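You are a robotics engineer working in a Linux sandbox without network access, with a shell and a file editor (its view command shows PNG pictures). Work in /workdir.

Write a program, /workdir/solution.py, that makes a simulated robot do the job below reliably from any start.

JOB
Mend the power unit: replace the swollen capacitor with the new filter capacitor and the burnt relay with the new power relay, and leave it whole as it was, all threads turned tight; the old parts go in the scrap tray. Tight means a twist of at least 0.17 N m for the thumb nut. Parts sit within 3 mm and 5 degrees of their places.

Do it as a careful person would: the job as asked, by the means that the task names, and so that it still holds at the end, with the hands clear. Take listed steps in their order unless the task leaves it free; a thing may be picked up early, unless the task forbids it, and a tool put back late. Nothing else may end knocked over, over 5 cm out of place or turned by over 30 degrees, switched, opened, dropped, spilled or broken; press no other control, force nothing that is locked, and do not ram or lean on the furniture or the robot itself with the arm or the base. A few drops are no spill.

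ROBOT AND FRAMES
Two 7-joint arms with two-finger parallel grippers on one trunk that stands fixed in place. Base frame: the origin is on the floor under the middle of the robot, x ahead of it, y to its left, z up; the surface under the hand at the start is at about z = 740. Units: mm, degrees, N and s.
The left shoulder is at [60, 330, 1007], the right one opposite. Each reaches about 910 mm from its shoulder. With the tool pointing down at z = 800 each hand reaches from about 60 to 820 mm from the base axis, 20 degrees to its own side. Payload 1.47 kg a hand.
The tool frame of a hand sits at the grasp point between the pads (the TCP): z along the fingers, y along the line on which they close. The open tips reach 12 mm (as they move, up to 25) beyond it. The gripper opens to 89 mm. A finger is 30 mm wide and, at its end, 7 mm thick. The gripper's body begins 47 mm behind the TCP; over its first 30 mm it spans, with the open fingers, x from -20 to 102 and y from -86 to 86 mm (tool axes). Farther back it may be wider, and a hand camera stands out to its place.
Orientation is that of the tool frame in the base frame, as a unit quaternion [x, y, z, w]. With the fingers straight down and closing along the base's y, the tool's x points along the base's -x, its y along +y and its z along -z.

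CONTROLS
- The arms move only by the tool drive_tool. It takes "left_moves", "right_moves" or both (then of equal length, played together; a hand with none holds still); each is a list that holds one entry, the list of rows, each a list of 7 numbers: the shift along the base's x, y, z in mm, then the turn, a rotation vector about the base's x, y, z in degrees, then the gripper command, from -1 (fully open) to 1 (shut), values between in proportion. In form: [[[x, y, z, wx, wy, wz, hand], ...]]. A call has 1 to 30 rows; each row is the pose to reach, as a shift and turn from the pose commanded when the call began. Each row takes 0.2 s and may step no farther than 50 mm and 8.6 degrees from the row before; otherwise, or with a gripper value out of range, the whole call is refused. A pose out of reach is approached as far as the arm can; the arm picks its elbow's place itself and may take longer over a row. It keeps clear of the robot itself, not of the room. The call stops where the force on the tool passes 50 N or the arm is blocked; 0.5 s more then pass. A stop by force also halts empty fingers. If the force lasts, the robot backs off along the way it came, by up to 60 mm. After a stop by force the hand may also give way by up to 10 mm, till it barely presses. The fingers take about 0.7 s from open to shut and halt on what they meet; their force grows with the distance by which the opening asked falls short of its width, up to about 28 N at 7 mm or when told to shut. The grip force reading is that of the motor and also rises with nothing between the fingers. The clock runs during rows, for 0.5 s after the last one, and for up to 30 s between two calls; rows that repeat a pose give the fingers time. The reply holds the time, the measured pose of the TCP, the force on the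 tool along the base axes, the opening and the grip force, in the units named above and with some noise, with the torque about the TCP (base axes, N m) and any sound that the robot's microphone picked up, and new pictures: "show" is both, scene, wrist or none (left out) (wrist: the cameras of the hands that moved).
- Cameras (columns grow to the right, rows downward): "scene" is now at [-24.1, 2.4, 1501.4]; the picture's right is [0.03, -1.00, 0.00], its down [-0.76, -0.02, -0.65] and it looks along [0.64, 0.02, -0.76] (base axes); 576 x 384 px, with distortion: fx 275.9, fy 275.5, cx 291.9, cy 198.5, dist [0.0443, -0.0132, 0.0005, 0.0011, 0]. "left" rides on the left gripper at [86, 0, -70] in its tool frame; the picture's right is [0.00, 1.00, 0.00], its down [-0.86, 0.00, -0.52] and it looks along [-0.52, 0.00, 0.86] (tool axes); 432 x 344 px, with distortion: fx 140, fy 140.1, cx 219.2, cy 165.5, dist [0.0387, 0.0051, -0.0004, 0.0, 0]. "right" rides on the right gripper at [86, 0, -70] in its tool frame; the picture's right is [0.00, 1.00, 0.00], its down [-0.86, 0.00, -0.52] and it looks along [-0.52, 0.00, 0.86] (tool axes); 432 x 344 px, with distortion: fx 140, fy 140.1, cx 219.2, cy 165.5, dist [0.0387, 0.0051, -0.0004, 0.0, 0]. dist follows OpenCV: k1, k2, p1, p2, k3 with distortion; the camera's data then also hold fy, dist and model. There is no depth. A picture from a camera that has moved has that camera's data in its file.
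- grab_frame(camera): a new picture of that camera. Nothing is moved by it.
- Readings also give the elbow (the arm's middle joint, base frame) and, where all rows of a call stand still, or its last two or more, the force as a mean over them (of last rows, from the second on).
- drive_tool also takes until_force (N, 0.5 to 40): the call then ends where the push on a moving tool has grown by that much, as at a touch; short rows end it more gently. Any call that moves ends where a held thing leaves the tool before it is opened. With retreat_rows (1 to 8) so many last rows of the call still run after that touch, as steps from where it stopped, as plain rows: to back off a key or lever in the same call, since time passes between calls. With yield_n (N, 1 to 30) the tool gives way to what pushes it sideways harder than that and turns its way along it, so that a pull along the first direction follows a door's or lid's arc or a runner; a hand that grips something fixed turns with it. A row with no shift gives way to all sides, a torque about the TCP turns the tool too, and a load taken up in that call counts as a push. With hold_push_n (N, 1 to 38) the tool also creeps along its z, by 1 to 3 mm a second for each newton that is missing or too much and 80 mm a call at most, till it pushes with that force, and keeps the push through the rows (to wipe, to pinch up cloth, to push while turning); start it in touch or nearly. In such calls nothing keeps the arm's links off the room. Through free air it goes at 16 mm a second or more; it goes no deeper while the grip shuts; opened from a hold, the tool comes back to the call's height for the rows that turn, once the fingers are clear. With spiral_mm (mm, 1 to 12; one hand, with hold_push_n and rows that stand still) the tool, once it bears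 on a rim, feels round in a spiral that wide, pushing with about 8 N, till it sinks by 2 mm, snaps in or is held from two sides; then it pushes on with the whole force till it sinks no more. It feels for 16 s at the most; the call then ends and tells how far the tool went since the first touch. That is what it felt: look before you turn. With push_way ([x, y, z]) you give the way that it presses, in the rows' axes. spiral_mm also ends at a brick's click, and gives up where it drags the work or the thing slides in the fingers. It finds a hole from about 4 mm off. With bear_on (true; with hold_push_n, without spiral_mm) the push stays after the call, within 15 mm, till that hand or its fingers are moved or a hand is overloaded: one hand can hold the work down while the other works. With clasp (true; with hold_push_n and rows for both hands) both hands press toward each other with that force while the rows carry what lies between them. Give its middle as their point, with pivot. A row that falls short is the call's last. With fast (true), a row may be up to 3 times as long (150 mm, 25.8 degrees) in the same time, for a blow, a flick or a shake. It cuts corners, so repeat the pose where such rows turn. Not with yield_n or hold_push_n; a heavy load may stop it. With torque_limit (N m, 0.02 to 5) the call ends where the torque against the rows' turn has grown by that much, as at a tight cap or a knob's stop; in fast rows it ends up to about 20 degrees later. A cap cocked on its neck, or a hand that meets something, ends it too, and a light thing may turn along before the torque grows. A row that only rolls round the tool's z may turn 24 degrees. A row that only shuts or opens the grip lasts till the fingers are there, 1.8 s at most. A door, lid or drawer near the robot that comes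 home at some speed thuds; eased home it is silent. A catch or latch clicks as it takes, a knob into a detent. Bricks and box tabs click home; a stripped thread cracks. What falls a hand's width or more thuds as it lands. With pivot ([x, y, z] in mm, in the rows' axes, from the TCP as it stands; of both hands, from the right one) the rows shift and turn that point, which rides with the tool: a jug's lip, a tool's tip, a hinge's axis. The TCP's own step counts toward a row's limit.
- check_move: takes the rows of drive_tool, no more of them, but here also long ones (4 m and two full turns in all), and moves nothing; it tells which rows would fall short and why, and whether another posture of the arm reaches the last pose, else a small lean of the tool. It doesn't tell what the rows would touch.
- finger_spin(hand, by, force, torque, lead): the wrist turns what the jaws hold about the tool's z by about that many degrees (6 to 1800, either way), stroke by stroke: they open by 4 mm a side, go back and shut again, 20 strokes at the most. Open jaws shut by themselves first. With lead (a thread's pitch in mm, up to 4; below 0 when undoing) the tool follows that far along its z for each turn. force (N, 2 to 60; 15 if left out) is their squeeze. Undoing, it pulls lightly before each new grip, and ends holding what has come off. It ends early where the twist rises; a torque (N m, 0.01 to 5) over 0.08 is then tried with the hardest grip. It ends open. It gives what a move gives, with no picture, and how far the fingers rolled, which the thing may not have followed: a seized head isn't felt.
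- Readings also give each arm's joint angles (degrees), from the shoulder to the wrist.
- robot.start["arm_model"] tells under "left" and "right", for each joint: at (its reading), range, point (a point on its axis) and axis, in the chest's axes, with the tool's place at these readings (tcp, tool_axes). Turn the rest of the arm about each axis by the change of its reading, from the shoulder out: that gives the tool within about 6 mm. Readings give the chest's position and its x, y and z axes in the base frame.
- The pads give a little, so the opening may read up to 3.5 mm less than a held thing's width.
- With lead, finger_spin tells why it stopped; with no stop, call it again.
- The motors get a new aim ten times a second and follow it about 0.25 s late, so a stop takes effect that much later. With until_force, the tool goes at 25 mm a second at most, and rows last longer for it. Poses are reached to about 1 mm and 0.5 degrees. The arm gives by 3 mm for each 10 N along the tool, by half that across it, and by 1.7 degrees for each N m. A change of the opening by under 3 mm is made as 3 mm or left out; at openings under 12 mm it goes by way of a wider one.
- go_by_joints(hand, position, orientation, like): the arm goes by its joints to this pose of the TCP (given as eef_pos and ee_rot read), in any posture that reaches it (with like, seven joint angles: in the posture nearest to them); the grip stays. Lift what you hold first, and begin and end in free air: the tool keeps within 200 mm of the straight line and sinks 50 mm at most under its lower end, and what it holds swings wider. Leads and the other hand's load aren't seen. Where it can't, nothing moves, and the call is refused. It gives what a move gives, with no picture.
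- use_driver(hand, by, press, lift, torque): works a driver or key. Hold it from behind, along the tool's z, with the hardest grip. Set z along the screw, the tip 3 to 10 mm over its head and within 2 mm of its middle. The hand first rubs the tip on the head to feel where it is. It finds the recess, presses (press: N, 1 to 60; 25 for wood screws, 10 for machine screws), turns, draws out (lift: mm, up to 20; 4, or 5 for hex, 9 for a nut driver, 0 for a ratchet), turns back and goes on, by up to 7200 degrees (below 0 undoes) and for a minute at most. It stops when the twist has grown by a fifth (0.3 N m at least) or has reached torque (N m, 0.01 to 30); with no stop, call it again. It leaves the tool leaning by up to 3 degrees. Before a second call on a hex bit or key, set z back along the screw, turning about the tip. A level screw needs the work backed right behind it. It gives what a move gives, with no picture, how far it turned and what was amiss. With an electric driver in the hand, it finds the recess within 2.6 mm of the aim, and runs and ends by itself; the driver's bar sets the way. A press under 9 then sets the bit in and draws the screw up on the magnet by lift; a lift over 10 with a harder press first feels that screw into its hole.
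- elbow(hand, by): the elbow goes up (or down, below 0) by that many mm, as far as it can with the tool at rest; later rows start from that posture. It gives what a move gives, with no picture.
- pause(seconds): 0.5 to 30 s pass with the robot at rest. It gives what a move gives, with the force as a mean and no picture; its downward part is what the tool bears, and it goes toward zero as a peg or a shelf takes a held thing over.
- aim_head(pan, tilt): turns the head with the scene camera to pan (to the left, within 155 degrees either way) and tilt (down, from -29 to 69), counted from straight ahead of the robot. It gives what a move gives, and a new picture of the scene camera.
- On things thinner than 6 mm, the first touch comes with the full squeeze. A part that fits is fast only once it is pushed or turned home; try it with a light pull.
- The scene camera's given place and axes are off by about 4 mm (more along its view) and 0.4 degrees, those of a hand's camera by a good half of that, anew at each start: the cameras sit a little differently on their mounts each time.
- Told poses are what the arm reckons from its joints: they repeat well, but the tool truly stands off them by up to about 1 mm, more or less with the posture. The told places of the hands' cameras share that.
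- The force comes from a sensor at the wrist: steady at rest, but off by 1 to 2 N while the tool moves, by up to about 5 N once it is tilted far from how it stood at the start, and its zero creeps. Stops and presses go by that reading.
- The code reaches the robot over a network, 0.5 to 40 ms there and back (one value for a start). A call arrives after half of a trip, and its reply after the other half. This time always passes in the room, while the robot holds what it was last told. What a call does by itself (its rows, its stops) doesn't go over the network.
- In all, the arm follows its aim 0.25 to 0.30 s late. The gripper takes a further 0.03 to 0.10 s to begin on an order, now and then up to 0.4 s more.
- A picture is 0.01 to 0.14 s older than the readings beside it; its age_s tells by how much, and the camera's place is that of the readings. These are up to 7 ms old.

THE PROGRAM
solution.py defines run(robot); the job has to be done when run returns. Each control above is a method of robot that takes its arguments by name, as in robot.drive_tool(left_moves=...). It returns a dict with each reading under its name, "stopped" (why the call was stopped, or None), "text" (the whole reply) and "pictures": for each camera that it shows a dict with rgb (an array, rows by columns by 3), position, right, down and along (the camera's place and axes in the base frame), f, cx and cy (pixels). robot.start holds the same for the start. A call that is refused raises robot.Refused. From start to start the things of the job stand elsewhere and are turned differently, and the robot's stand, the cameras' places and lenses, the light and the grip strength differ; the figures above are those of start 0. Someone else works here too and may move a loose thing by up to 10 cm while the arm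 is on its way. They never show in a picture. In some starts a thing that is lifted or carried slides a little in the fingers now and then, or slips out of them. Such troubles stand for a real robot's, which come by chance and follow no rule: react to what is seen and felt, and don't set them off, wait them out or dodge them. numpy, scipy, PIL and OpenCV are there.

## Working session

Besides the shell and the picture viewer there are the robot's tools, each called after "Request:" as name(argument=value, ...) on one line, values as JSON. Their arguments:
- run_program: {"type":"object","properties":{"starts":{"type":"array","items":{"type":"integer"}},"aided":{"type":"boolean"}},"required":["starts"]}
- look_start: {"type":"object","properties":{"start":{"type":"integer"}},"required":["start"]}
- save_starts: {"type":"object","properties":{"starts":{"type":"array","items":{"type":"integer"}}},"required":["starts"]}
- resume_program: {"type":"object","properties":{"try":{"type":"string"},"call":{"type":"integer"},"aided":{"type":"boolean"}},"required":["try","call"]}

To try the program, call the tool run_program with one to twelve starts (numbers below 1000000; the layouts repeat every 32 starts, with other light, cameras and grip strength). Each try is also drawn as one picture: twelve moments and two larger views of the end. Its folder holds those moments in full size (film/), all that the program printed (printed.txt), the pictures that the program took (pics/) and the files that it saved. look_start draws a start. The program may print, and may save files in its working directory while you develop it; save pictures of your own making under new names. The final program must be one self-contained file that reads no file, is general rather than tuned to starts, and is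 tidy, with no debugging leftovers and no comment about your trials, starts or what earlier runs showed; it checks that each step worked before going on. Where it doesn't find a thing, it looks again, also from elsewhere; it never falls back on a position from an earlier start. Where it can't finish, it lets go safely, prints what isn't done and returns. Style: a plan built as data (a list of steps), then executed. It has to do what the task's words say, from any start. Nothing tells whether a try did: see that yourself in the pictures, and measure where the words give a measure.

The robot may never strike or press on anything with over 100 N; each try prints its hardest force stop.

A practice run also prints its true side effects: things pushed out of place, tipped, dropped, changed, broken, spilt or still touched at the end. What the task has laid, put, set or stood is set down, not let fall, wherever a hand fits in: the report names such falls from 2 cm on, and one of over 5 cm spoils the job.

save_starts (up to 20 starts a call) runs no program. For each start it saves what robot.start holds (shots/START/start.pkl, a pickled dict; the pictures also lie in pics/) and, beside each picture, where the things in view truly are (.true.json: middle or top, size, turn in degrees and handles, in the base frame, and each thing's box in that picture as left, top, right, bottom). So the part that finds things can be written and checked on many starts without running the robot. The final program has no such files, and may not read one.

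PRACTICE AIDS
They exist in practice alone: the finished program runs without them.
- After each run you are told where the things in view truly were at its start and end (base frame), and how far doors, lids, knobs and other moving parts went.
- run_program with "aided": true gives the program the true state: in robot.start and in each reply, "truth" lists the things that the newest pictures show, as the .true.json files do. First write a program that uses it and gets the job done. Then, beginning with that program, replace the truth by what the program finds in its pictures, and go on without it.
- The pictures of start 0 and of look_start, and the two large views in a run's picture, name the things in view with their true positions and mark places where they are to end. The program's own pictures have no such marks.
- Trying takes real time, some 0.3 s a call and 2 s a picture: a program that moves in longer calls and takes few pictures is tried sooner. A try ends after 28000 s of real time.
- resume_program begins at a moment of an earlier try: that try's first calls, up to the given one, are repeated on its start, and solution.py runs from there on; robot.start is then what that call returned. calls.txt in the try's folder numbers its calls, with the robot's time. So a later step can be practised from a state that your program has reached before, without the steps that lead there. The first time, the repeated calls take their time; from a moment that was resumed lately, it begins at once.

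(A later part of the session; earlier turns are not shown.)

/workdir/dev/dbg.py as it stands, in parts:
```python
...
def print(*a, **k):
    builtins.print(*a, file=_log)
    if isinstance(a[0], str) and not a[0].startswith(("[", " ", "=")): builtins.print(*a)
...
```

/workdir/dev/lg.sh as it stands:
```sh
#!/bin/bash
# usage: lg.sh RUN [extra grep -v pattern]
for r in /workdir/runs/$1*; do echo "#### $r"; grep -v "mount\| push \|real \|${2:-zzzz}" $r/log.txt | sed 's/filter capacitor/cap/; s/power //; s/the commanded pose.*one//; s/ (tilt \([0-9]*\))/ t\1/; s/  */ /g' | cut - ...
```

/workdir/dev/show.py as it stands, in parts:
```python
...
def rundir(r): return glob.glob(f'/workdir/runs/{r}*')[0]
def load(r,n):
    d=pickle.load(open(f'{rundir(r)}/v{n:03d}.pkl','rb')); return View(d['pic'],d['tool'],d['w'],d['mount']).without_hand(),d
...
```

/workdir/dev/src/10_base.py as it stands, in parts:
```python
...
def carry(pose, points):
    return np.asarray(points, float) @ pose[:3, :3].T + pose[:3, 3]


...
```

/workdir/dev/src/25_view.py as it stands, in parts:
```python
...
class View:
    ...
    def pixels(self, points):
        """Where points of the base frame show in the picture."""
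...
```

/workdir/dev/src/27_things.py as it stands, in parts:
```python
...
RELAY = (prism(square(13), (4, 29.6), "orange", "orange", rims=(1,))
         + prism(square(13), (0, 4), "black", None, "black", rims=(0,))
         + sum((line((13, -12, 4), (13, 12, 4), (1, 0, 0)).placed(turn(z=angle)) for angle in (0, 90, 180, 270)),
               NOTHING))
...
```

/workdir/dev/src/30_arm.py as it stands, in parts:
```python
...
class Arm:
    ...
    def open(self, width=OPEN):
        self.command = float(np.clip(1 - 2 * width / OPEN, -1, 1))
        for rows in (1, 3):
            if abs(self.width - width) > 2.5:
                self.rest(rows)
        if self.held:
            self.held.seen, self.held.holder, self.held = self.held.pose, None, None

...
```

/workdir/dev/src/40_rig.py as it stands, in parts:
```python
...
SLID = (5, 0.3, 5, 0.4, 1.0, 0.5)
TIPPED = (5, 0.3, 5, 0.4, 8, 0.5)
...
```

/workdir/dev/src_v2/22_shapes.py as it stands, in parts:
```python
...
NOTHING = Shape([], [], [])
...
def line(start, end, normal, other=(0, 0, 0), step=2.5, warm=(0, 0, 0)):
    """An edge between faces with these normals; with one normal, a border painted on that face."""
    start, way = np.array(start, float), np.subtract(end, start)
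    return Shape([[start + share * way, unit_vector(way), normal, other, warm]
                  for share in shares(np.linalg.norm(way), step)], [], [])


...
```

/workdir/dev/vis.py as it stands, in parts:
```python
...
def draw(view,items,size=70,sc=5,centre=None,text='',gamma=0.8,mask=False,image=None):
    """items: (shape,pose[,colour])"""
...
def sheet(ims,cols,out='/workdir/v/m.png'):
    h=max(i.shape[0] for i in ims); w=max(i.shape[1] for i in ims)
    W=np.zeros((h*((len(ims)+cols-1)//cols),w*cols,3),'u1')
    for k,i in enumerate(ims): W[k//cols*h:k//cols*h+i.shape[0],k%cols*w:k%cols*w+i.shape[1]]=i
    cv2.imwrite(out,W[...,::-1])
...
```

```bash
cd /workdir; dev/lg.sh 027_start25 | head -120
```

```text
#### /workdir/runs/027_start25
== find the unit, the tray and the new parts [0 0s]
[9 12s] v2 spot unit at [666.1 81. 784.2] yaw -90.2 tilt 0 ERR [ 1.1 1. -0.8] yaw -0.2 t0 [0.94, 0.37] 0.3s
[9 12s] v2 spot scrap tray at [ 644.2 -136.1 750.7] yaw -36.3 tilt 0 ERR [ 1.2 0.9 -0.3] yaw -0.3 t0 [1.47, 1.46, 0.73] 0.2s
[9 12s] v2 spot poster at [828.1 -32.6 751.2] yaw -83.3 tilt 0 [1.3, 0.83, 0.75] 0.8s
[9 12s] v2 spot cap none [0.57, 0.57, 0.55] 1.2s
[9 12s] v2 spot relay at [822.6 237.5 752.4] yaw 26.9 tilt 90 ERR [ 4.6 2.5 -0.6] yaw -0.1 t90 [1.37, 1.1, 1.09] 0.9s
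[15 26s] v3 spot cap at [546.7 288.9 754.8] yaw -156.1 tilt 90 ERR [ 0.7 1.9 -0.2] yaw -1.1 t90 [0.96, 0.79, 0.66] 0.5s
== cap [15 26s]
[21 36s] v4 spot cap at [547. 288.8 754.5] yaw -154.4 tilt 90 ERR [ 1. 1.8 -0.5] yaw 0.6 t90 [0.98, 0.92, 0.9] 0.6s
[28 48s] v5 spot cap at [550. 289.7 749.7] yaw -155.7 tilt 91 ERR [ 4. 2.7 -5.3] yaw -0.7 t90 [1.23, 1.13, 1.09] 0.7s
[32 55s] shut left 29.5 grip 27.9 [0. 0.3 3.8]
[35 58s] v6 held cap moved [-1. 0. -1.8] [ 0. 0. -0.] [0.68, 0.59, 0.75] ERR [-5. 1.1 3.4] yaw 101.3 t90
 pick left use True [-0.2 -0.7 24.3]
 carried in 2 calls: least x over edge 85, top 160
[40 66s] v7 held cap moved [-0.1 0. -0.5] [-0. 0.1 -0. ] [1.11, 1.11, 1.07] ERR [-4.2 0.3 2.6] yaw 1.9 t69
 key True -1.1
[45 74s] v8 held cap moved [ 6.8 0.6 -2.8] [-0. -0.5 -0.8] [0.86, 0.98, 0.99] ERR [ 2.7 0.8 -0.2] yaw 2.7 t69
[49 79s] shut right 29.9 grip 28.0 [-0.3 -0.7 -0.3]
 carried in 3 calls: least x over edge 150, top 144
[61 94s] v9 spot unit at [667.2 78.7 785.2] yaw -90.3 tilt 0 ERR [ 2.2 -1.3 0.2] yaw -0.3 t0 [1.26, 1.25, 1.25] 0.1s
[61 94s] v9 held cap moved [ 0.3 0.1 -0.1] [-0. 0.1 -0. ] [0.62, 0.37, 0.41] ERR [-1.8 0. 2. ] yaw -6.3 t1
 R [61 94s] roll 6.4 tilt 0.0/1 [0.7 0. 2.6] g [-0. -0. 1.] w 29.5
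 carried in 2 calls: least x over edge 195, top 140
[65 97s] v10 spot scrap tray at [ 643.6 -138.7 751.6] yaw -36.3 tilt 0 ERR [ 0.6 -1.7 0.6] yaw -0.3 t0 [1.8, 1.8, 1.8] 0.2s
 carried in 2 calls: least x over edge 224, top 108
== relay [72 107s]
[79 118s] v11 spot relay at [819.9 236.6 752.4] yaw 27.6 tilt 90 ERR [ 1.9 1.6 -0.6] yaw 0.6 t90 [1.52, 1.51, 1.51] 0.6s
 pick left use False False
[90 134s] v12 spot relay at [819. 236.6 752.3] yaw 26.4 tilt 90 ERR [ 1. 1.6 -0.7] yaw -0.6 t90 [1.5, 1.48, 1.2] 0.4s
[95 141s] v13 spot relay at [819.1 236.8 752.2] yaw 27.4 tilt 90 ERR [ 1.1 1.8 -0.8] yaw 0.4 t90 [1.67, 1.64, 1.6] 0.6s
[99 147s] shut left 25.9 grip 28.3 [-0.3 0.3 0.4]
[102 150s] v14 held relay moved [-0.5 0. -0.2] [-0. 0.1 -0. ] [1.41, 1.41, 1.33] ERR [-1.8 0.6 1.1] yaw -92.6 t90
 pick left move True [ 3.6 14.7 27.3]
[112 165s] v15 spot relay at [521.9 190.3 752.4] yaw 180.0 tilt 90 ERR [ 0.9 0.3 -0.6] yaw -0.0 t90 [1.62, 1.61, 1.6] 0.4s
[117 172s] v16 spot relay at [522.4 190.6 752.3] yaw -180.0 tilt 90 ERR [ 1.4 0.6 -0.7] yaw 0.0 t90 [1.57, 1.57, 1.55] 0.5s
[121 178s] shut left 25.9 grip 27.8 [-0.2 0.1 0.5]
[124 181s] v17 held relay moved [-2.9 -0.5 1. ] [ 0.1 0.8 -0.2] [1.21, 1.34, 1.34] ERR [-2.2 -0.3 1.6] yaw 90.2 t90
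 pick left use True [0.1 0.1 0. ]
 carried in 2 calls: least x over edge 74, top 160
[129 190s] v18 held relay moved [ 0.1 0.1 -0. ] [ 0. -0.2 -0.1] [1.28, 1.25, 1.32] ERR [-1.1 0.3 1.6] yaw -0.1 t69
 key False -0.0
[134 198s] v19 held relay moved [-0.1 1.2 -1.2] [ 0. -0.4 0.1] [1.65, 1.55, 1.57] ERR [-1.2 1.5 0.4] yaw -0.1 t69
 key True -90.0
[142 207s] v20 held relay moved [ 0.4 -0.2 -0.7] [-0. -0. -0.] [1.65, 1.56, 1.52] ERR [-0.6 0.1 1. ] yaw -0.1 t69
[146 211s] shut right 25.9 grip 28.0 [-0.6 -0.6 -0.6]
 carried in 4 calls: least x over edge 42, top 136
[159 230s] v21 spot unit at [666.2 78.7 786. ] yaw -90.2 tilt 0 ERR [ 1.2 -1.3 1. ] yaw -0.2 t0 [1.3, 1.3, 1.3] 0.1s
[159 230s] v21 held relay moved [ 9.3 -0.1 -10. ] [ -0.3 -14.7 -0.2] [0.64, 0.69, 1.0] ERR [ 9. 0.1 -11.3] yaw -90.2 t1
 R [159 230s] roll 39.8 tilt 14.7/1 [ 0.3 0.2 -14.4] g [-0.3 -0. 1. ] w 25.9
[162 233s] v22 spot scrap tray at [ 646. -138. 750.9] yaw -35.5 tilt 0 ERR [ 0. -1. -0.1] yaw -0.5 t0 [1.57, 1.29, 1.27] 0.2s
 carried in 2 calls: least x over edge 182, top 137
[169 241s] v23 held relay moved [ 1. -0. 0.7] [-0. -0.2 0. ] [1.31, 1.08, 1.09] ERR [ 10.2 -0.3 -11. ] yaw -89.9 t14
relay: the relay didn't come to rest where it should
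[174 246s] v24 spot unit at [666.4 78.8 785.4] yaw -90.2 tilt 0 ERR [ 1.4 -1.2 0.4] yaw -0.2 t0 [1.23, 1.23, 1.2] 0.2s
[174 246s] v24 held relay moved [ 2.9 -0.3 -2.8] [0.1 0.1 0.3] [1.3, 1.59, 1.59] ERR [ 13.2 -0.2 -13.9] yaw -89.5 t14
 R [174 246s] roll 39.8 tilt 0.3/14 [ -1.2 -0.2 -19.1] g [-0. 0. 1.] w 25.9
[177 249s] v25 spot scrap tray at [ 646.4 -138.3 751. ] yaw -35.7 tilt 0 ERR [-0.6 -1.3 -0. ] yaw -0.7 t0 [1.55, 1.25, 1.23] 0.1s
 carried in 2 calls: least x over edge 182, top 133
[184 256s] v26 held relay moved [0. 0. 0.1] [ 0. -0. -0.] [1.34, 1.09, 1.1] ERR [ 12.3 -0.3 -14. ] yaw -90.1 t14
relay: the relay didn't come to rest where it should
[189 261s] v27 spot unit at [666.3 78.8 785.9] yaw -90.1 tilt 0 ERR [ 1.3 -1.2 0.9] yaw -0.1 t0 [1.25, 1.24, 1.24] 0.1s
[189 261s] v27 held relay moved [-0.1 0. 0.1] [-0. 0. 0.] [1.59, 1.54, 1.58] ERR [ 13.1 -0.2 -14. ] yaw -90.2 t14
 R [189 261s] roll 39.8 tilt 0.3/14 [ -1.1 -0.1 -19.2] g [-0. -0. 1.] w 25.9
[192 264s] v28 spot scrap tray at [ 646.6 -138. 751. ] yaw -35.6 tilt 0 ERR [-0.4 -1. -0. ] yaw -0.6 t0 [1.59, 1.26, 1.22] 0.1s
 carried in 2 calls: least x over edge 182, top 133
[199 272s] v29 held relay moved [0. 0. 0.1] [ 0. -0. -0.] [1.34, 1.1, 1.1] ERR [ 12.9 -0.5 -13.8] yaw -89.7 t14
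relay: the relay didn't come to rest where it should
[204 277s] v30 spot unit at [666.1 78.7 785.6] yaw -90.2 tilt 0 ERR [ 1.1 -1.3 0.6] yaw -0.2 t0 [1.25, 1.25, 1.25] 0.1s
[204 277s] v30 held relay moved [-0.1 0. 0.1] [-0. 0. 0.] [1.58, 1.58, 1.57] ERR [ 12.8 0.1 -13.6] yaw -89.2 t14
 R [204 277s] roll 39.8 tilt 0.2/14 [ -1.1 0.1 -18.6] g [-0. 0. 1.] w 25.9
[207 280s] v31 spot scrap tray at [ 646.8 -138.1 751. ] yaw -35.8 tilt 0 ERR [-0.2 -1.1 -0. ] yaw -0.8 t0 [1.55, 1.55, 1.55] 0.2s
 carried in 2 calls: least x over edge 182, top 133
[214 288s] v32 held relay moved [0. 0. 0.] [ 0. -0. -0.] [1.25, 1.07, 1.06] ERR [ 12.3 -0.2 -14.5] yaw -90.1 t14
relay: the relay didn't come to rest where it should
[219 292s] v33 spot unit at [666.5 78.6 785.4] yaw -90.2 tilt 0 ERR [ 1.5 -1.4 0.4] yaw -0.2 t0 [1.26, 1.24, 1.23] 0.1s
[219 292s] v33 held relay moved [-0.1 0. 0.2] [ 0. 0. -0.] [1.57, 1.58, 1.57] ERR [ 12.4 0.2 -13.6] yaw -90.0 t14
 R [219 292s] roll 39.8 tilt 0.2/14 [ -0.9 0.3 -18.4] g [-0. -0. 1.] w 25.9
[222 295s] v34 spot scrap tray at [ 646.8 -138.2 751. ] yaw -35.8 tilt 0 ERR [-0.2 -1.2 0. ] yaw -0.8 t0 [1.55, 1.26, 1.25] 0.2s
 carried in 2 calls: least x over edge 183, top 133
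[229 303s] v35 held relay moved [0. 0. 0.] [-0. -0. 0.] [1.25, 1.29, 1.3] ERR [ 12.1 -0.5 -13.3] yaw -90.1 t14
relay: the relay didn't come to rest where it should
[234 308s] v36 spot unit at [666. 78.7 785.6] yaw -90.1 tilt 0 ERR [ 1. -1.3 0.6] yaw -0.1 t0 [1.27, 1.27, 1.27] 0.1s
[234 308s] v36 held relay moved [-0.1 0. 0.2] [-0. 0. 0.] [1.59, 1.59, 1.58] ERR [ 12.3 -0.5 -13.1] yaw -90.1 t14
 R [234 308s] roll 39.8 tilt 0.2/14 [ -1.1 -0.5 -18. ] g [-0. 0. 1.] w 25.9
[237 311s] v37 spot scrap tray at [ 647.6 -138.4 751.4] yaw -35.6 tilt 0 ERR [ 0.6 -1.4 0.4] yaw -0.6 t0 [1.58, 1.58, 1.58] 0.2s
 carried in 2 calls: least x over edge 183, top 132
[244 319s] v38 held relay moved [1. 0. 0.8] [ 0. -0.2 -0. ] [1.21, 1.26, 1.27] ERR [ 13. 0.1 -14.9] yaw -89.4 t17
relay: the relay didn't come to rest where it should
Can't relay: 6 attempts went wrong.
[253 329s] v39 held relay moved [0. 0. 0.2] [-0. -0. 0.] [1.49, 1.49, 1.48] ERR [ 12.8 -0.2 -14.8] yaw -89.9 t17
clearing the right hand: the relay didn't come to rest where it should
Not done: relay
```

```bash
cd /workdir; dev/lg.sh 027_start15 | head -90; dev/lg.sh 027_start10 | head -90
```

```text
#### /workdir/runs/027_start15
== find the unit, the tray and the new parts [0 0s]
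[9 12s] v2 spot unit at [665.8 80.2 785.4] yaw -90.2 tilt 0 ERR [0.8 0.2 0.4] yaw -0.2 t0 [1.03, 0.46] 0.3s
[9 12s] v2 spot scrap tray at [ 675.6 -132.8 751.3] yaw -31.9 tilt 0 ERR [ 0.6 -1.8 0.3] yaw 0.1 t0 [1.46, 1.44, 1.02] 0.2s
[9 12s] v2 spot poster at [824.3 -54.5 751. ] yaw -94.3 tilt 0 [1.51, 0.97, 0.88] 0.8s
[9 12s] v2 spot cap at [538.4 240.9 754.6] yaw 115.8 tilt 90 ERR [ 1.4 -1.1 -0.4] yaw 0.8 t90 [0.96, 0.52, 0.51] 1.2s
[9 12s] v2 spot relay at [748.3 214.4 753.4] yaw 38.5 tilt 90 ERR [ 2.3 0.4 -1.6] yaw 88.5 t90 [1.1, 0.99, 0.99] 0.9s
== cap [9 12s]
[12 18s] v3 spot cap at [538.2 241.1 754.3] yaw 115.0 tilt 90 ERR [ 1.2 -0.9 -0.7] yaw -0.0 t90 [1.11, 1.05, 1.05] 0.6s
[21 28s] v4 spot cap at [537.3 240.7 753.6] yaw 115.3 tilt 90 ERR [ 0.3 -1.3 -1.4] yaw 0.3 t90 [1.31, 1.26, 1.26] 0.7s
[25 35s] shut left 29.7 grip 28.0 [ 0.2 -0.2 0.5]
[28 37s] v5 held cap moved [ 0.1 0. -0.3] [ 0. 0.2 -0. ] [1.18, 1.12, 1.07] ERR [-1.2 -0.3 1.4] yaw 100.5 t90
 pick left use True [ 0. -0.1 -64.7]
[32 42s] v6 held cap moved [ 0. -0. -0.2] [ 0. 0.3 -0. ] [1.34, 1.36, 1.29] ERR [-1.6 -0.1 1.2] yaw 2.2 t70
 key True -0.9
[37 50s] v7 held cap moved [ 0.1 0.3 -1. ] [ 0. -0.1 -0. ] [0.92, 0.99, 0.99] ERR [-1.4 0.2 0.3] yaw 2.2 t70
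[41 55s] shut right 29.9 grip 28.5 [-0.3 -0.4 -1.1]
 carried in 3 calls: least x over edge 144, top 143
[53 71s] v8 spot unit at [666.1 79.6 785.5] yaw -90.1 tilt 0 ERR [ 1.1 -0.4 0.5] yaw -0.1 t0 [1.2, 1.2, 1.2] 0.1s
[53 71s] v8 held cap moved [-0.3 -0. 0.6] [ 0. -0.3 0. ] [0.61, 0.66, 0.66] ERR [ 1.2 -0.1 -1.2] yaw -0.0 t0
 R [53 71s] roll 0.0 tilt 0.3/0 [-0.6 -0.1 -1.5] g [-0. 0. 1.] w 29.9
 carried in 2 calls: least x over edge 227, top 139
[57 75s] v9 spot scrap tray at [ 675.4 -132.3 751.7] yaw 148.2 tilt 0 ERR [ 0.4 -1.3 0.7] yaw -179.8 t0 [1.74, 1.74, 1.72] 0.2s
 carried in 2 calls: least x over edge 209, top 109
== relay [64 85s]
[76 104s] v10 spot relay at [746.2 213.3 752.6] yaw 42.5 tilt 90 ERR [ 0.2 -0.7 -2.4] yaw 92.5 t90 [1.55, 1.4, 1.38] 0.5s
[81 112s] v11 spot relay at [744.3 212.7 752.8] yaw 40.7 tilt 90 ERR [-1.7 -1.3 -2.2] yaw 90.7 t90 [1.56, 1.56, 1.54] 0.4s
[85 120s] shut left 26.0 grip 27.7 [ 0.2 -0.1 2.2]
[88 122s] v12 held relay moved [ 6.2 0.1 -8.2] [-0.4 1.3 -0.1] [0.9, 1.0, 1.11] ERR [ 4.8 0. -5.1] yaw 155.8 t99
 pick left use True [ -1.5 -4.5 -139.3]
 carried in 3 calls: least x over edge 85, top 160
[94 128s] v13 held relay moved [ 2.1 0.3 -2.2] [-0.1 -1.7 0.2] [1.03, 1.16, 1.04] ERR [ 7. 0.4 -6.4] yaw -0.3 t77
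 key False 0.0
[99 137s] v14 held relay moved [-16.1 -0.4 7.4] [0.9 0.6 0.2] [0.75, 1.45, 1.55] ERR [-9. -0. 0.9] yaw -0.3 t77
 key True 0.0
[99 137s] v14 held relay moved [-16.4 -0.5 7.3] [0.2 0.5 0.3] [0.7, 1.43, 1.54] ERR [-9.3 -0.1 0.8] yaw -0.4 t77
[103 142s] shut right 27.1 grip 27.5 [-0.8 -1. -1.3]
 carried in 3 calls: least x over edge 99, top 137
[115 157s] v15 spot unit at [665. 79.3 785.7] yaw -90.0 tilt 0 ERR [ 0. -0.7 0.7] yaw -0.0 t0 [1.18, 1.18, 1.17] 0.1s
[115 157s] v15 held relay moved [-3.4 0.3 7.8] [-0.4 -1. -0.1] [0.69, 1.05, 1.19] ERR [ 1.9 -0.5 -2.4] yaw 0.9 t4
 R [115 157s] roll -0.8 tilt 1.0/4 [-0.6 -0.5 -3. ] g [-0. -0. 1.] w 26.5
[118 160s] v16 spot scrap tray at [ 674.1 -132.5 751.5] yaw -31.2 tilt 0 ERR [ 0.1 -0.5 0.5] yaw -0.2 t0 [1.56, 1.55, 1.25] 0.1s
 carried in 2 calls: least x over edge 208, top 106
[125 167s] v17 held relay moved [-0.7 0.3 -0.2] [ 0.1 -4. -0.1] [0.94, 1.12, 1.35] ERR [ 1.5 -0.5 -1.5] yaw 1.3 t4
relay: the relay didn't come to rest where it should
[130 173s] v18 spot unit at [665.3 79.3 786.1] yaw -89.9 tilt 0 ERR [ 0.3 -0.7 1.1] yaw 0.1 t0 [1.2, 1.19, 1.16] 0.1s
[130 173s] v18 held relay moved [ 0. -0. 0.] [-0. -0. 0.] [1.5, 1.44, 1.56] ERR [ 1.6 -0.7 -2.8] yaw 0.9 t6
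 R [130 173s] roll -1.0 tilt 0.1/6 [ 0. -0.7 -3.3] g [-0. 0. 1.] w 26.5
[133 176s] v19 spot scrap tray at [ 672.9 -133.6 751.1] yaw -31.0 tilt 0 ERR [-1.1 -0.6 0.1] yaw -0.0 t0 [1.52, 1.45, 1.29] 0.1s
 carried in 2 calls: least x over edge 207, top 107
[140 183s] v20 held relay moved [ 0.3 -0. 0.6] [ 0. -0.2 0. ] [1.5, 1.48, 1.5] ERR [ 2.6 0.2 -3.4] yaw -0.0 t5
relay: the relay didn't come to rest where it should
[145 190s] v21 spot unit at [665.6 79.3 785.4] yaw -89.9 tilt 0 ERR [ 0.6 -0.7 0.4] yaw 0.1 t0 [1.19, 1.19, 1.17] 0.1s
[145 190s] v21 held relay moved [0. 0.1 0.2] [-0. -0.2 -0. ] [1.57, 1.59, 1.6] ERR [ 2.5 0.4 -3.8] yaw -0.0 t5
 R [145 190s] roll 0.0 tilt 0.4/5 [-0.2 0.4 -4.5] g [-0. -0. 1.] w 26.0
[148 193s] v22 spot scrap tray at [ 673.2 -134. 751.1] yaw -30.9 tilt 0 ERR [-0.8 0. 0.1] yaw 0.1 t0 [1.54, 1.46, 1.36] 0.1s
 carried in 2 calls: least x over edge 208, top 105
[155 201s] v23 held relay moved [-0.2 -0. 0.1] [ 0. -0.2 0. ] [1.57, 1.45, 1.54] ERR [ 2.5 -0. -2.9] yaw 0.3 t5
relay: the relay didn't come to rest where it should
[160 206s] v24 spot unit at [665. 79.3 785.7] yaw -90.0 tilt 0 ERR [-0. -0.7 0.7] yaw 0.0 t0 [1.13, 1.13, 1.12] 0.1s
[160 206s] v24 held relay moved [ 1.1 -0.1 0.8] [0. 0.1 0. ] [1.55, 1.64, 1.46] ERR [ 3.7 0.3 -2.3] yaw 0.2 t5
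 R [160 206s] roll -0.2 tilt 0.1/5 [-2. 0.3 -3.9] g [ 0. -0. 1.] w 26.0
[163 209s] v25 spot scrap tray at [ 673.7 -134.7 751.6] yaw 149.2 tilt 0 ERR [ 0.7 -0.7 0.6] yaw -179.8 t0 [1.54, 1.53, 1.27] 0.2s
 carried in 2 calls: least x over edge 260, top 101
The unit is mended.
#### /workdir/runs/027_start10
== find the unit, the tray and the new parts [0 0s]
[10 14s] v2 spot unit at [666.6 81.3 785.2] yaw -90.8 tilt 0 ERR [1.6 1.3 0.2] yaw -0.8 t0 [0.9, 0.45] 0.3s
[10 14s] v2 spot scrap tray at [ 745.9 -144.5 750.8] yaw 167.2 tilt 0 [1.39, 1.38, 0.8] 0.2s
[10 14s] v2 spot poster at [823.1 194.6 751.2] yaw -100.6 tilt 0 [1.35, 1.13, 1.13] 0.7s
[10 14s] v2 spot cap at [652.4 206.2 754.5] yaw -13.7 tilt 90 ERR [-2.6 1.2 -0.5] yaw -0.7 t90 [0.76, 0.62, 0.62] 1.0s
[10 14s] v2 spot relay at [541.8 141.6 753.5] yaw -50.0 tilt 90 ERR [ 6.8 -5.4 0.5] yaw -176.0 t90 [1.09, 1.06, 0.85] 0.8s
== cap [10 14s]
[17 28s] v3 spot cap at [652.9 206.2 755. ] yaw -13.8 tilt 90 ERR [-2.1 1.2 -0. ] yaw -0.8 t90 [0.9, 0.9, 0.89] 0.6s
 pick left use False False
[24 40s] v4 spot cap at [653.8 205. 754.9] yaw -14.0 tilt 90 ERR [-1.2 0. -0.1] yaw -1.0 t90 [0.97, 0.96, 0.96] 0.6s
[28 46s] shut left 29.6 grip 28.1 [ 0.1 -0.1 0.2]
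[31 49s] v5 held cap moved [-0.1 -0.1 0.5] [-0. 0.2 -0.1] [0.81, 0.71, 0.94] ERR [0.6 0.2 0.6] yaw -24.0 t90
 pick left move True [-15.3 28.4 -10.5]
[41 65s] v6 spot cap at [521.6 252.6 754.7] yaw -179.5 tilt 90 ERR [ 0.6 0.6 -0.3] yaw 89.5 t90 [0.9, 0.89, 0.87] 0.6s
[48 74s] v7 spot cap at [521.1 252.7 754.2] yaw -180.0 tilt 90 ERR [ 0.1 0.7 -0.8] yaw 89.0 t90 [1.35, 1.29, 1.28] 0.6s
[52 80s] shut left 29.3 grip 28.0 [ 0. -0.3 0. ]
[55 83s] v8 held cap moved [-2.6 0.3 1.4] [0.1 1.3 0.4] [0.82, 1.01, 0.95] ERR [-2.2 0.1 2.1] yaw 92.4 t90
 pick left use True [-0. -0.1 0. ]
[59 89s] v9 held cap moved [ 0.2 -0.1 -0. ] [0. 0.1 0. ] [1.26, 1.26, 1.01] ERR [-1.5 0.5 1.3] yaw 25.2 t69
 key True -6.7
[64 98s] v10 held cap moved [ 0.3 -0. -1.4] [ 0. -0.2 0. ] [0.87, 0.94, 0.96] ERR [-1.2 0.4 -0. ] yaw 25.1 t69
[68 102s] shut right 29.9 grip 27.9 [-0.1 0.2 0.9]
 carried in 3 calls: least x over edge 73, top 174
[82 120s] v11 spot unit at [665. 79.2 784.9] yaw -90.4 tilt 0 ERR [ 0. -0.8 -0.1] yaw -0.4 t0 [1.38, 1.34, 1.33] 0.2s
[82 120s] v11 held cap moved [ 0.1 -0. 1. ] [ 0. -0.2 0. ] [0.78, 0.76, 0.83] ERR [ 0.3 -0. -0.4] yaw 3.0 t1
 R [82 120s] roll -3.0 tilt 0.3/1 [-0.1 -0. -0.5] g [-0. 0. 1.] w 29.9
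 carried in 3 calls: least x over edge 281, top 131
[87 124s] v12 spot scrap tray at [ 742.3 -148.6 751.4] yaw -13.0 tilt 0 ERR [-0.7 -0.6 0.4] yaw -0.0 t0 [1.84, 1.84, 1.84] 0.1s
 carried in 3 calls: least x over edge 329, top 113
== relay [95 135s]
[106 153s] v13 spot relay at [535. 147.8 753.5] yaw 125.3 tilt 90 ERR [0. 0.8 0.5] yaw -0.7 t90 [1.46, 1.44, 1.14] 0.4s
[112 163s] v14 spot relay at [534.6 149.1 754.1] yaw 125.7 tilt 90 ERR [-0.4 2.1 1.1] yaw -0.3 t90 [1.57, 1.57, 1.57] 0.4s
[116 169s] shut left 26.1 grip 27.5 [-0. -0. 0.3]
[119 172s] v15 held relay moved [-2.8 -0.3 2.7] [-0. -0.9 -0.3] [1.21, 1.39, 1.38] ERR [-0.8 -0.2 1.1] yaw 105.9 t90
 pick left use True [ -0. 0.1 -54.3]
[123 177s] v16 held relay moved [-0.1 0. 0. ] [-0. 0.4 0. ] [1.21, 1.04, 1.1] ERR [-1.2 -0.5 1.5] yaw -0.2 t71
 key False 0.0
[128 186s] v17 held relay moved [ 0.1 1.9 -0.9] [ 0. -0.2 0.3] [1.59, 1.45, 1.5] ERR [-1.3 1.6 0.7] yaw -0.5 t71
 key True 0.0
[128 186s] v17 held relay moved [-0.2 1.1 -0.6] [-0. -0.1 -0. ] [1.48, 1.32, 1.37] ERR [-1.5 0.7 1. ] yaw -0.2 t71
[132 190s] shut right 26.1 grip 27.9 [-0.3 0.7 0.9]
 carried in 4 calls: least x over edge 103, top 137
[145 205s] v18 spot unit at [663.7 79.4 785.1] yaw -90.1 tilt 0 ERR [-1.3 -0.6 0.1] yaw -0.1 t0 [1.35, 1.35, 1.34] 0.2s
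[145 205s] v18 held relay moved [1. 0.3 1.4] [ 0.1 -0.1 0.1] [0.84, 1.3, 1.18] ERR [ 1. -0.5 -0.8] yaw 0.3 t1
 R [145 205s] roll -0.4 tilt 0.1/1 [-0.6 -0.5 -1.2] g [-0. -0. 1.] w 26.1
[148 208s] v19 spot scrap tray at [ 741.9 -148. 751.6] yaw -13.0 tilt 0 ERR [-2.1 -0. 0.6] yaw 0.0 t0 [1.72, 1.72, 1.71] 0.2s
 carried in 3 calls: least x over edge 273, top 116
The unit is mended.
```

```bash
cd /workdir/dev; python3 show.py 027_start25 17:110 18:110 19:110 20:110 21:130 23:130 24:130 9:130 027_start15 10:90 11:90 12:130 13:130 14:130 15:130 17:130 18:130
```

```text
(no output)
```

View /workdir/v/m.png

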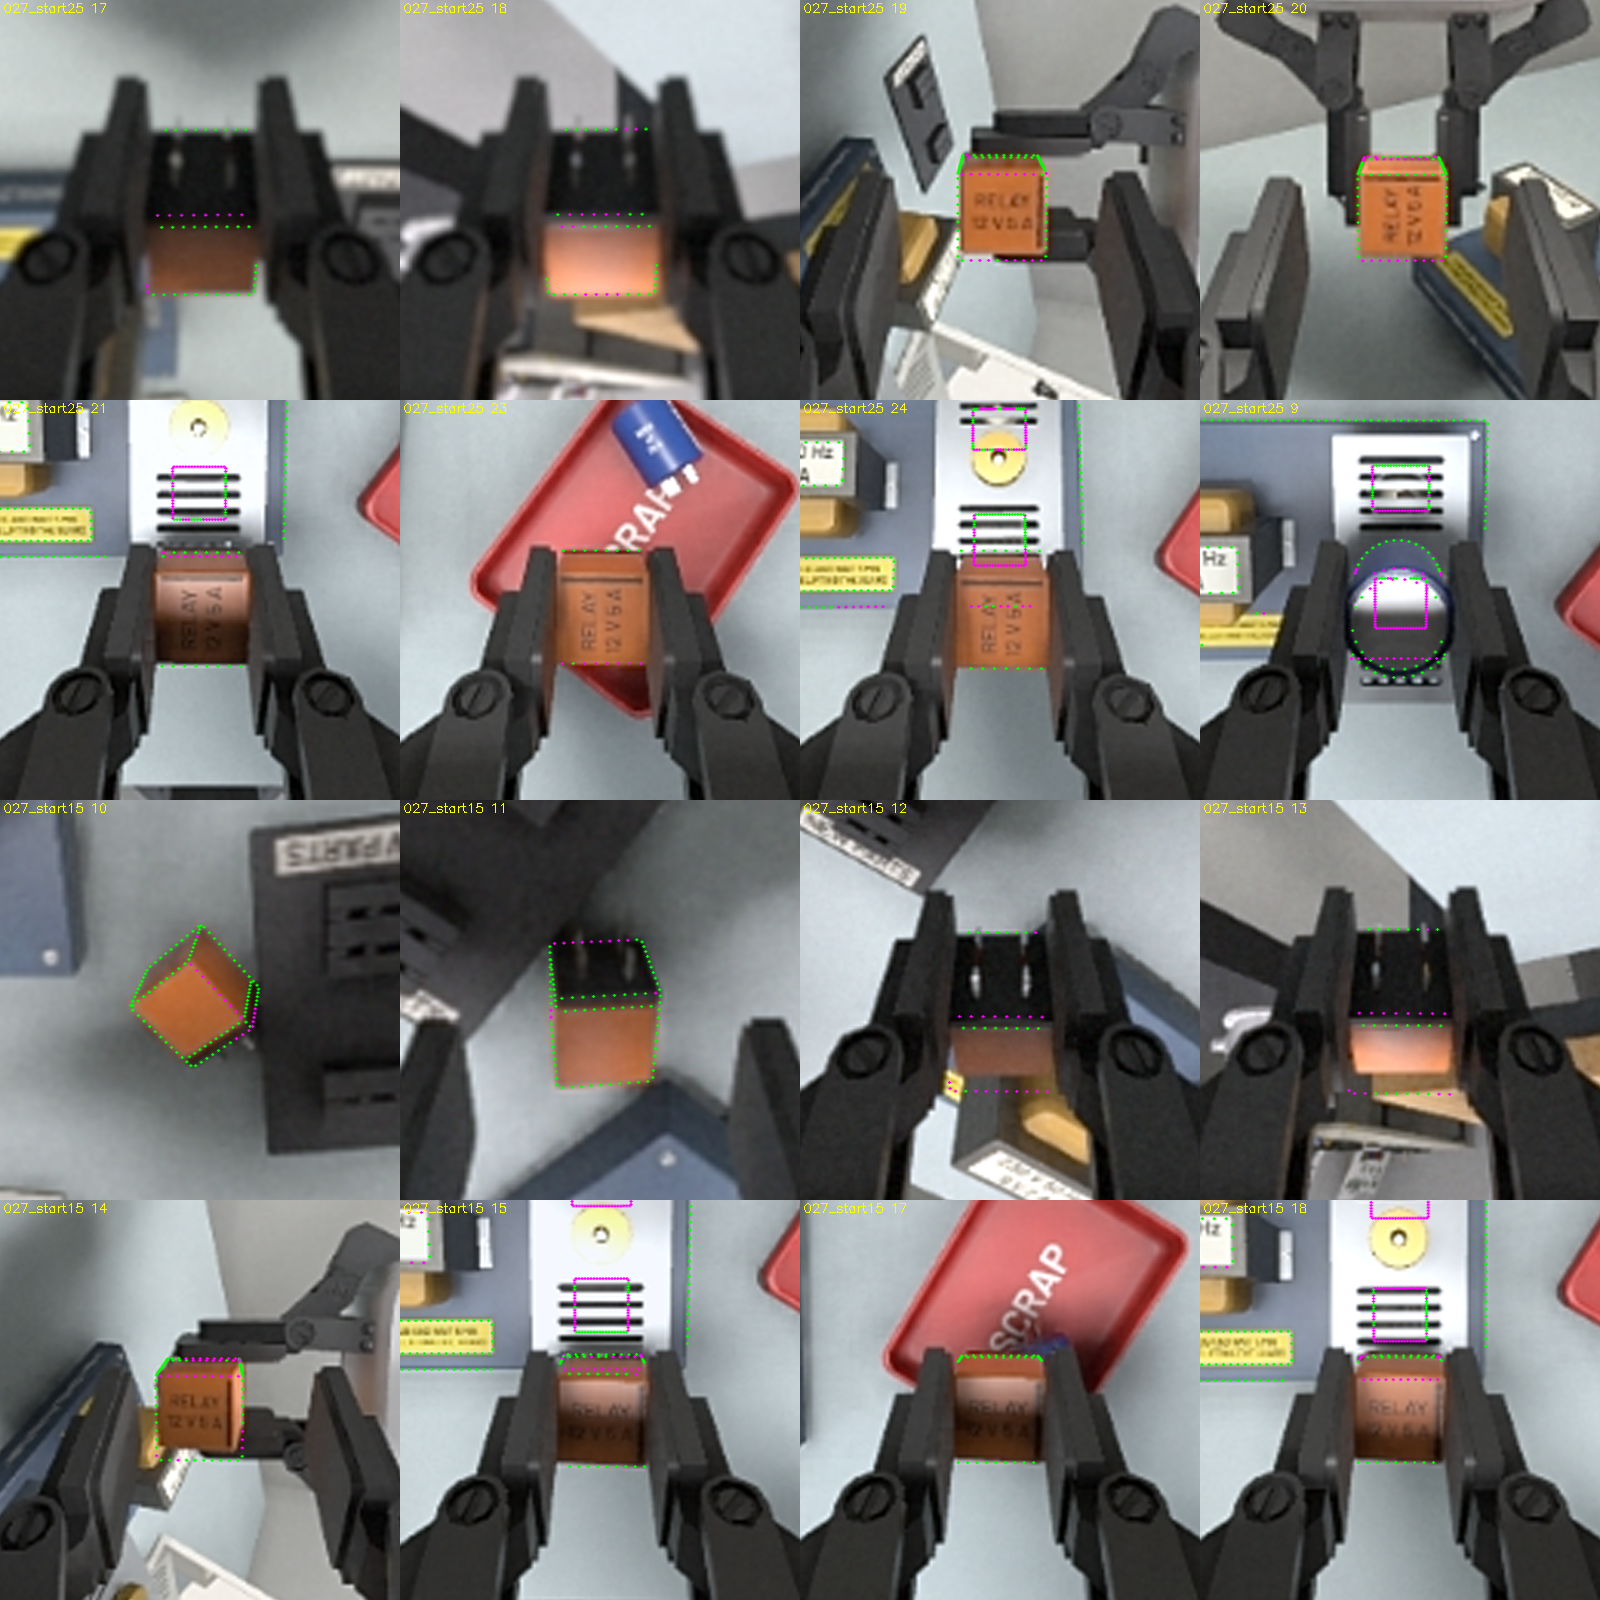

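```bash
cd /workdir/dev
cat > ds.py <<'E'
from show import *
import os
def catalog():
    out=[]
    for d in sorted(glob.glob('/workdir/runs/0*')):
        r=os.path.basename(d)
        for f in sorted(glob.glob(d+'/v[0-9][0-9][0-9].pkl')):
            try: x=pickle.load(open(f,'rb'))
            except Exception as e: continue
            if 'state' not in x or 'mount' not in x: continue
            n=int(f[-7:-4])
            for name,(pose,fitted,holder) in x['state'].items():
                if name in('filter capacitor','power relay') and name in x['truth'] and not fitted:
                    t=x['truth'][name]
                    dist=np.linalg.norm(np.array(t['centre'])-(x['tool']@x['mount'])[:3,3])
                    out.append((r,n,name,x['side'],holder,round(dist)))
    return out
if __name__=='__main__':
    c=catalog(); pickle.dump(c,open('cat.pkl','wb'))
    from collections import Counter
    print(Counter((a[2],a[3],a[4],a[5]<260) for a in c))
    x=pickle.load(open('/workdir/runs/027_start15/v012.pkl','rb')); print(x['truth']['power relay'])
E
python3 ds.py
```

```text
Counter({('power relay', 'right', None, False): 110, ('filter capacitor', 'right', None, False): 82, ('power relay', 'right', 'right', True): 55, ('power relay', 'left', None, True): 51, ('power relay', 'left', None, False): 46, ('filter capacitor', 'left', None, False): 45, ('filter capacitor', 'right', 'right', True): 42, ('filter capacitor', 'left', None, True): 35, ('filter capacitor', 'right', None, True): 22, ('filter capacitor', 'left', 'left', True): 16, ('filter capacitor', 'right', 'left', True): 13, ('power relay', 'left', 'left', True): 13, ('power relay', 'right', 'left', True): 8, ('filter capacitor', 'left', 'right', True): 6, ('filter capacitor', 'right', 'left', False):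 2})
{'name': 'power relay', 'centre': [745.0, 214.0, 824.0], 'size': [26.0, 26.0, 38.0], 'yaw': -115.0, 'tilt': 99, 'foot_top_z': [808.0, 841.0]}
```

```bash
cd /workdir; dev/lg.sh 027_start9 | head -75
```

```text
#### /workdir/runs/027_start9
== find the unit, the tray and the new parts [0 0s]
[10 14s] v2 spot unit at [665.5 129.3 783.8] yaw -89.8 tilt 0 ERR [ 0.5 -0.7 -1.2] yaw 0.2 t0 [0.83, 0.29] 0.3s
[10 14s] v2 spot scrap tray at [652.4 -88.1 750. ] yaw 147.4 tilt 0 ERR [ 2.4 0.9 -1. ] yaw 179.4 t0 [1.46, 1.43, 0.74] 0.2s
[10 14s] v2 spot poster at [788.8 220.9 751.3] yaw -84.9 tilt 0 [1.34, 1.34, 1.04] 0.8s
[10 14s] v2 spot cap none [0.65, 0.57, 0.52] 1.0s
[10 14s] v2 spot relay at [492.5 193.6 752.7] yaw 138.1 tilt 90 ERR [ 1.5 0.6 -0.3] yaw 1.1 t90 [1.08, 1.01, 1.0] 0.8s
[15 26s] v3 spot cap at [564.2 456.1 755. ] yaw -12.0 tilt 90 ERR [ 9.2 -4.9 0. ] yaw -114.0 t90 [0.98, 0.73, 0.73] 0.5s
== cap [15 26s]
[18 30s] v4 spot cap at [558.1 464. 749.3] yaw -169.9 tilt 87 ERR [ 3.1 3. -5.7] yaw 88.1 t90 [1.18, 0.78, 0.67] 0.6s
 pick left use False False
 pick left move False False
cap: neither hand can get at the cap
[24 39s] v5 spot cap at [558.4 463.7 749. ] yaw -169.8 tilt 87 ERR [ 3.4 2.7 -6. ] yaw 88.2 t90 [1.15, 1.14, 1.13] 0.6s
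 pick left use False False
 pick left move False False
cap: neither hand can get at the cap
[30 45s] v6 spot cap at [558.5 463.8 749. ] yaw -168.8 tilt 87 ERR [ 3.5 2.8 -6. ] yaw 89.2 t90 [1.14, 1.13, 1.12] 0.7s
 pick left use False False
 pick left move False False
cap: neither hand can get at the cap
[36 51s] v7 spot cap at [558.5 464.3 748.8] yaw -169.4 tilt 87 ERR [ 3.5 3.3 -6.2] yaw 88.6 t90 [1.17, 1.17, 1.16] 0.7s
 pick left use False False
 pick left move False False
cap: neither hand can get at the cap
[42 58s] v8 spot cap at [558.7 464.3 748.7] yaw -168.9 tilt 87 ERR [ 3.7 3.3 -6.3] yaw 89.1 t90 [1.2, 1.2, 1.19] 0.6s
 pick left use False False
 pick left move False False
cap: neither hand can get at the cap
[48 64s] v9 spot cap at [558.5 463.9 748.7] yaw -168.4 tilt 87 ERR [ 3.5 2.9 -6.3] yaw 89.6 t90 [1.14, 1.13, 1.13] 0.7s
 pick left use False False
 pick left move False False
cap: neither hand can get at the cap
Can't cap: 6 attempts went wrong.
== relay [56 78s]
[62 88s] v10 spot relay at [491.1 193.3 752.9] yaw 137.9 tilt 90 ERR [ 0.1 0.3 -0.1] yaw 0.9 t90 [1.44, 1.39, 1.39] 0.4s
[68 100s] v11 spot relay at [490.6 193. 752.8] yaw 137.6 tilt 90 ERR [-0.4 0. -0.2] yaw 0.6 t90 [1.54, 1.53, 1.53] 0.4s
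[72 106s] shut left 25.8 grip 27.6 [-0. 0.2 0.6]
[75 108s] v12 held relay moved [-2.3 -0.4 2. ] [ 0. 0.6 -0.6] [1.32, 1.43, 1.43] ERR [-1.8 -0.2 2.1] yaw 103.3 t90
 pick left use True [ -0.2 -0. -42.4]
[79 114s] v13 held relay moved [0. 0. 0.2] [ 0. -0.1 -0. ] [1.17, 1.21, 1.26] ERR [-1.6 -0.2 2.2] yaw 1.1 t69
 key False -0.0
[84 123s] v14 held relay moved [-0.2 2.3 -1.8] [-0. -0.2 -0. ] [1.59, 1.5, 1.58] ERR [-1.8 2.1 0.4] yaw 1.1 t69
 key True -90.0
[86 127s] REFUSED go_by_joints it found no way there; nothing moved [ 18.9 21.9 44. 143.8 94.5 57.6 122.5] {'position': array([-114. , 36.4, 871. ]), 'orientation': array([-0.4, 0.7, 0.5, -0
[93 135s] v15 held relay moved [ 0.5 0.2 -1. ] [ 0. -0.1 0. ] [1.57, 1.56, 1.65] ERR [-0.9 -0. 1.2] yaw 0.0 t69
[97 140s] shut right 25.8 grip 28.5 [ 1. -0.6 -1.5]
 carried in 4 calls: least x over edge 69, top 141
[110 158s] v16 spot unit at [665.6 129.3 785.2] yaw -89.7 tilt 0 ERR [ 0.6 -0.7 0.2] yaw 0.3 t0 [1.24, 1.23, 1.22] 0.1s
[110 158s] v16 held relay moved [ 7.5 -0.1 -7. ] [ 0.2 -11.4 0.4] [0.59, 0.8, 1.06] ERR [ 7.6 0.5 -7.1] yaw -90.3 t1
 R [110 158s] roll 39.8 tilt 11.4/1 [ -1.8 0.4 -10.2] g [-0.2 -0. 1. ] w 25.8
[113 163s] v17 spot scrap tray at [651.2 -89.8 751.7] yaw 148.3 tilt 0 ERR [ 1.2 -0.8 0.7] yaw -179.7 t0 [1.7, 1.66, 1.64] 0.1s
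 carried in 2 calls: least x over edge 237, top 120
[120 171s] v18 held relay moved [ 0.2 -0. -0. ] [ 0. 0.2 -0. ] [1.47, 1.46, 1.21] ERR [ 7. 0.6 -7.8] yaw -90.1 t11
relay: the relay didn't come to rest where it should
[125 177s] v19 spot unit at [665.5 129.4 785.2] yaw -89.6 tilt 0 ERR [ 0.5 -0.6 0.2] yaw 0.4 t0 [1.26, 1.25, 1.25] 0.1s
[125 177s] v19 held relay moved [ 0.4 -0. -0. ] [0. 0.3 0. ] [1.8, 1.47, 1.53] ERR [ 7.1 0.2 -7.4] yaw -89.5 t11
 R [125 177s] roll 39.8 tilt 0.1/11 [ -1.4 0.2 -10.1] g [0. 0. 1.] w 25.8
[128 181s] v20 spot scrap tray at [651.1 -89.5 751.6] yaw 148.0 tilt 0 ERR [ 0.1 -0.5 0.6] yaw -180.0 t0 [1.69, 1.69, 1.68] 0.1s
 carried in 2 calls: least x over edge 236, top 118
[135 189s] v21 held relay moved [-0.1 -0. -0.2] [ 0. 0.1 -0. ] [1.43, 1.44, 1.26] ERR [ 7.9 0.2 -7.9] yaw -90.3 t11
relay: the relay didn't come to rest where it should
[140 194s] v22 spot unit at [665.8 129.6 785.2] yaw -89.7 tilt 0 ERR [ 0.8 -0.4 0.2] yaw 0.3 t0 [1.23, 1.23, 1.22] 0.1s
[140 194s] v22 held relay moved [0.2 0. 0.1] [ 0. 0.1 -0. ] [1.37, 1.34, 1.35] ERR [ 7.8 -0.2 -7.6] yaw -89.8 t11
 R [140 194s] roll 39.8 tilt 0.1/11 [ -1.9 -0.3 -10.7] g [0. 0. 1.] w 25.8
[143 197s] v23 spot scrap tray at [651.9 -89.1 751.7] yaw 148.0 tilt 0 ERR [ 0.9 -0.1 0.7] yaw -180.0 t0 [1.73, 1.69, 1.68] 0.1s
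 carried in 2 calls: least x over edge 237, top 118
[150 205s] v24 held relay moved [-0.2 -0. -0.1] [ 0. -0.1 -0. ] [1.5, 1.46, 1.22] ERR [ 7. 0.2 -8. ] yaw -90.1 t11
relay: the relay didn't come to rest where it should
[155 210s] v25 spot unit at [665.4 129.2 785.1] yaw -89.7 tilt 0 ERR [ 0.4 -0.8 0.1] yaw 0.3 t0 [1.23, 1.22, 1.22] 0.1s
[155 210s] v25 held relay moved [ 0.8 -0. 0.3] [-0. 0.3 0. ] [1.64, 1.33, 1.34] ERR [ 8.5 0.9 -7.3] yaw -89.6 t10
 R [155 210s] roll 39.8 tilt 0.2/10 [ -2.7 0.8 -10.9] g [-0. -0. 1.] w 25.8
[158 213s] v26 spot scrap tray at [652.3 -89.5 751.6] yaw 148.2 tilt 0 ERR [ 0.3 -0.5 0.6] yaw -179.8 t0 [1.76, 1.7, 1.69] 0.2s
 carried in 2 calls: least x over edge 238, top 119
[165 221s] v27 held relay moved [-0.7 0. -0.3] [-0. -0.2 0. ] [1.48, 1.43, 1.25] ERR [ 6.7 0.8 -8.1] yaw -89.4 t10
```

```bash
cd /workdir/dev; cat > u1.py <<'E'
from ds import *
c=pickle.load(open('cat.pkl','rb'))
ims=[]
for r,n,name,side,holder,dist in c:
    if name=='power relay' and side=='right' and holder=='left':
        v,d=load(r,n); f=f'{rundir(r)}/f{n:03d}_power_r.pkl'
        pose=pickle.load(open(f,'rb'))[1] if os.path.exists(f) else d['state'][name][0]
        ims.append(draw(v,[(RELAY,pose)],50,8,text=f'{r} {n}'))
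        ims.append(draw(v,[(NOTHING+line((0,0,0),(0,0,1),(0,0,1)),pose)],50,8,centre=v.pixels(carry(pose,RELAY.middle)),text=f'{r} {n}'))
sheet(ims,4)
E
python3 u1.py
```

```text
(no output)
```

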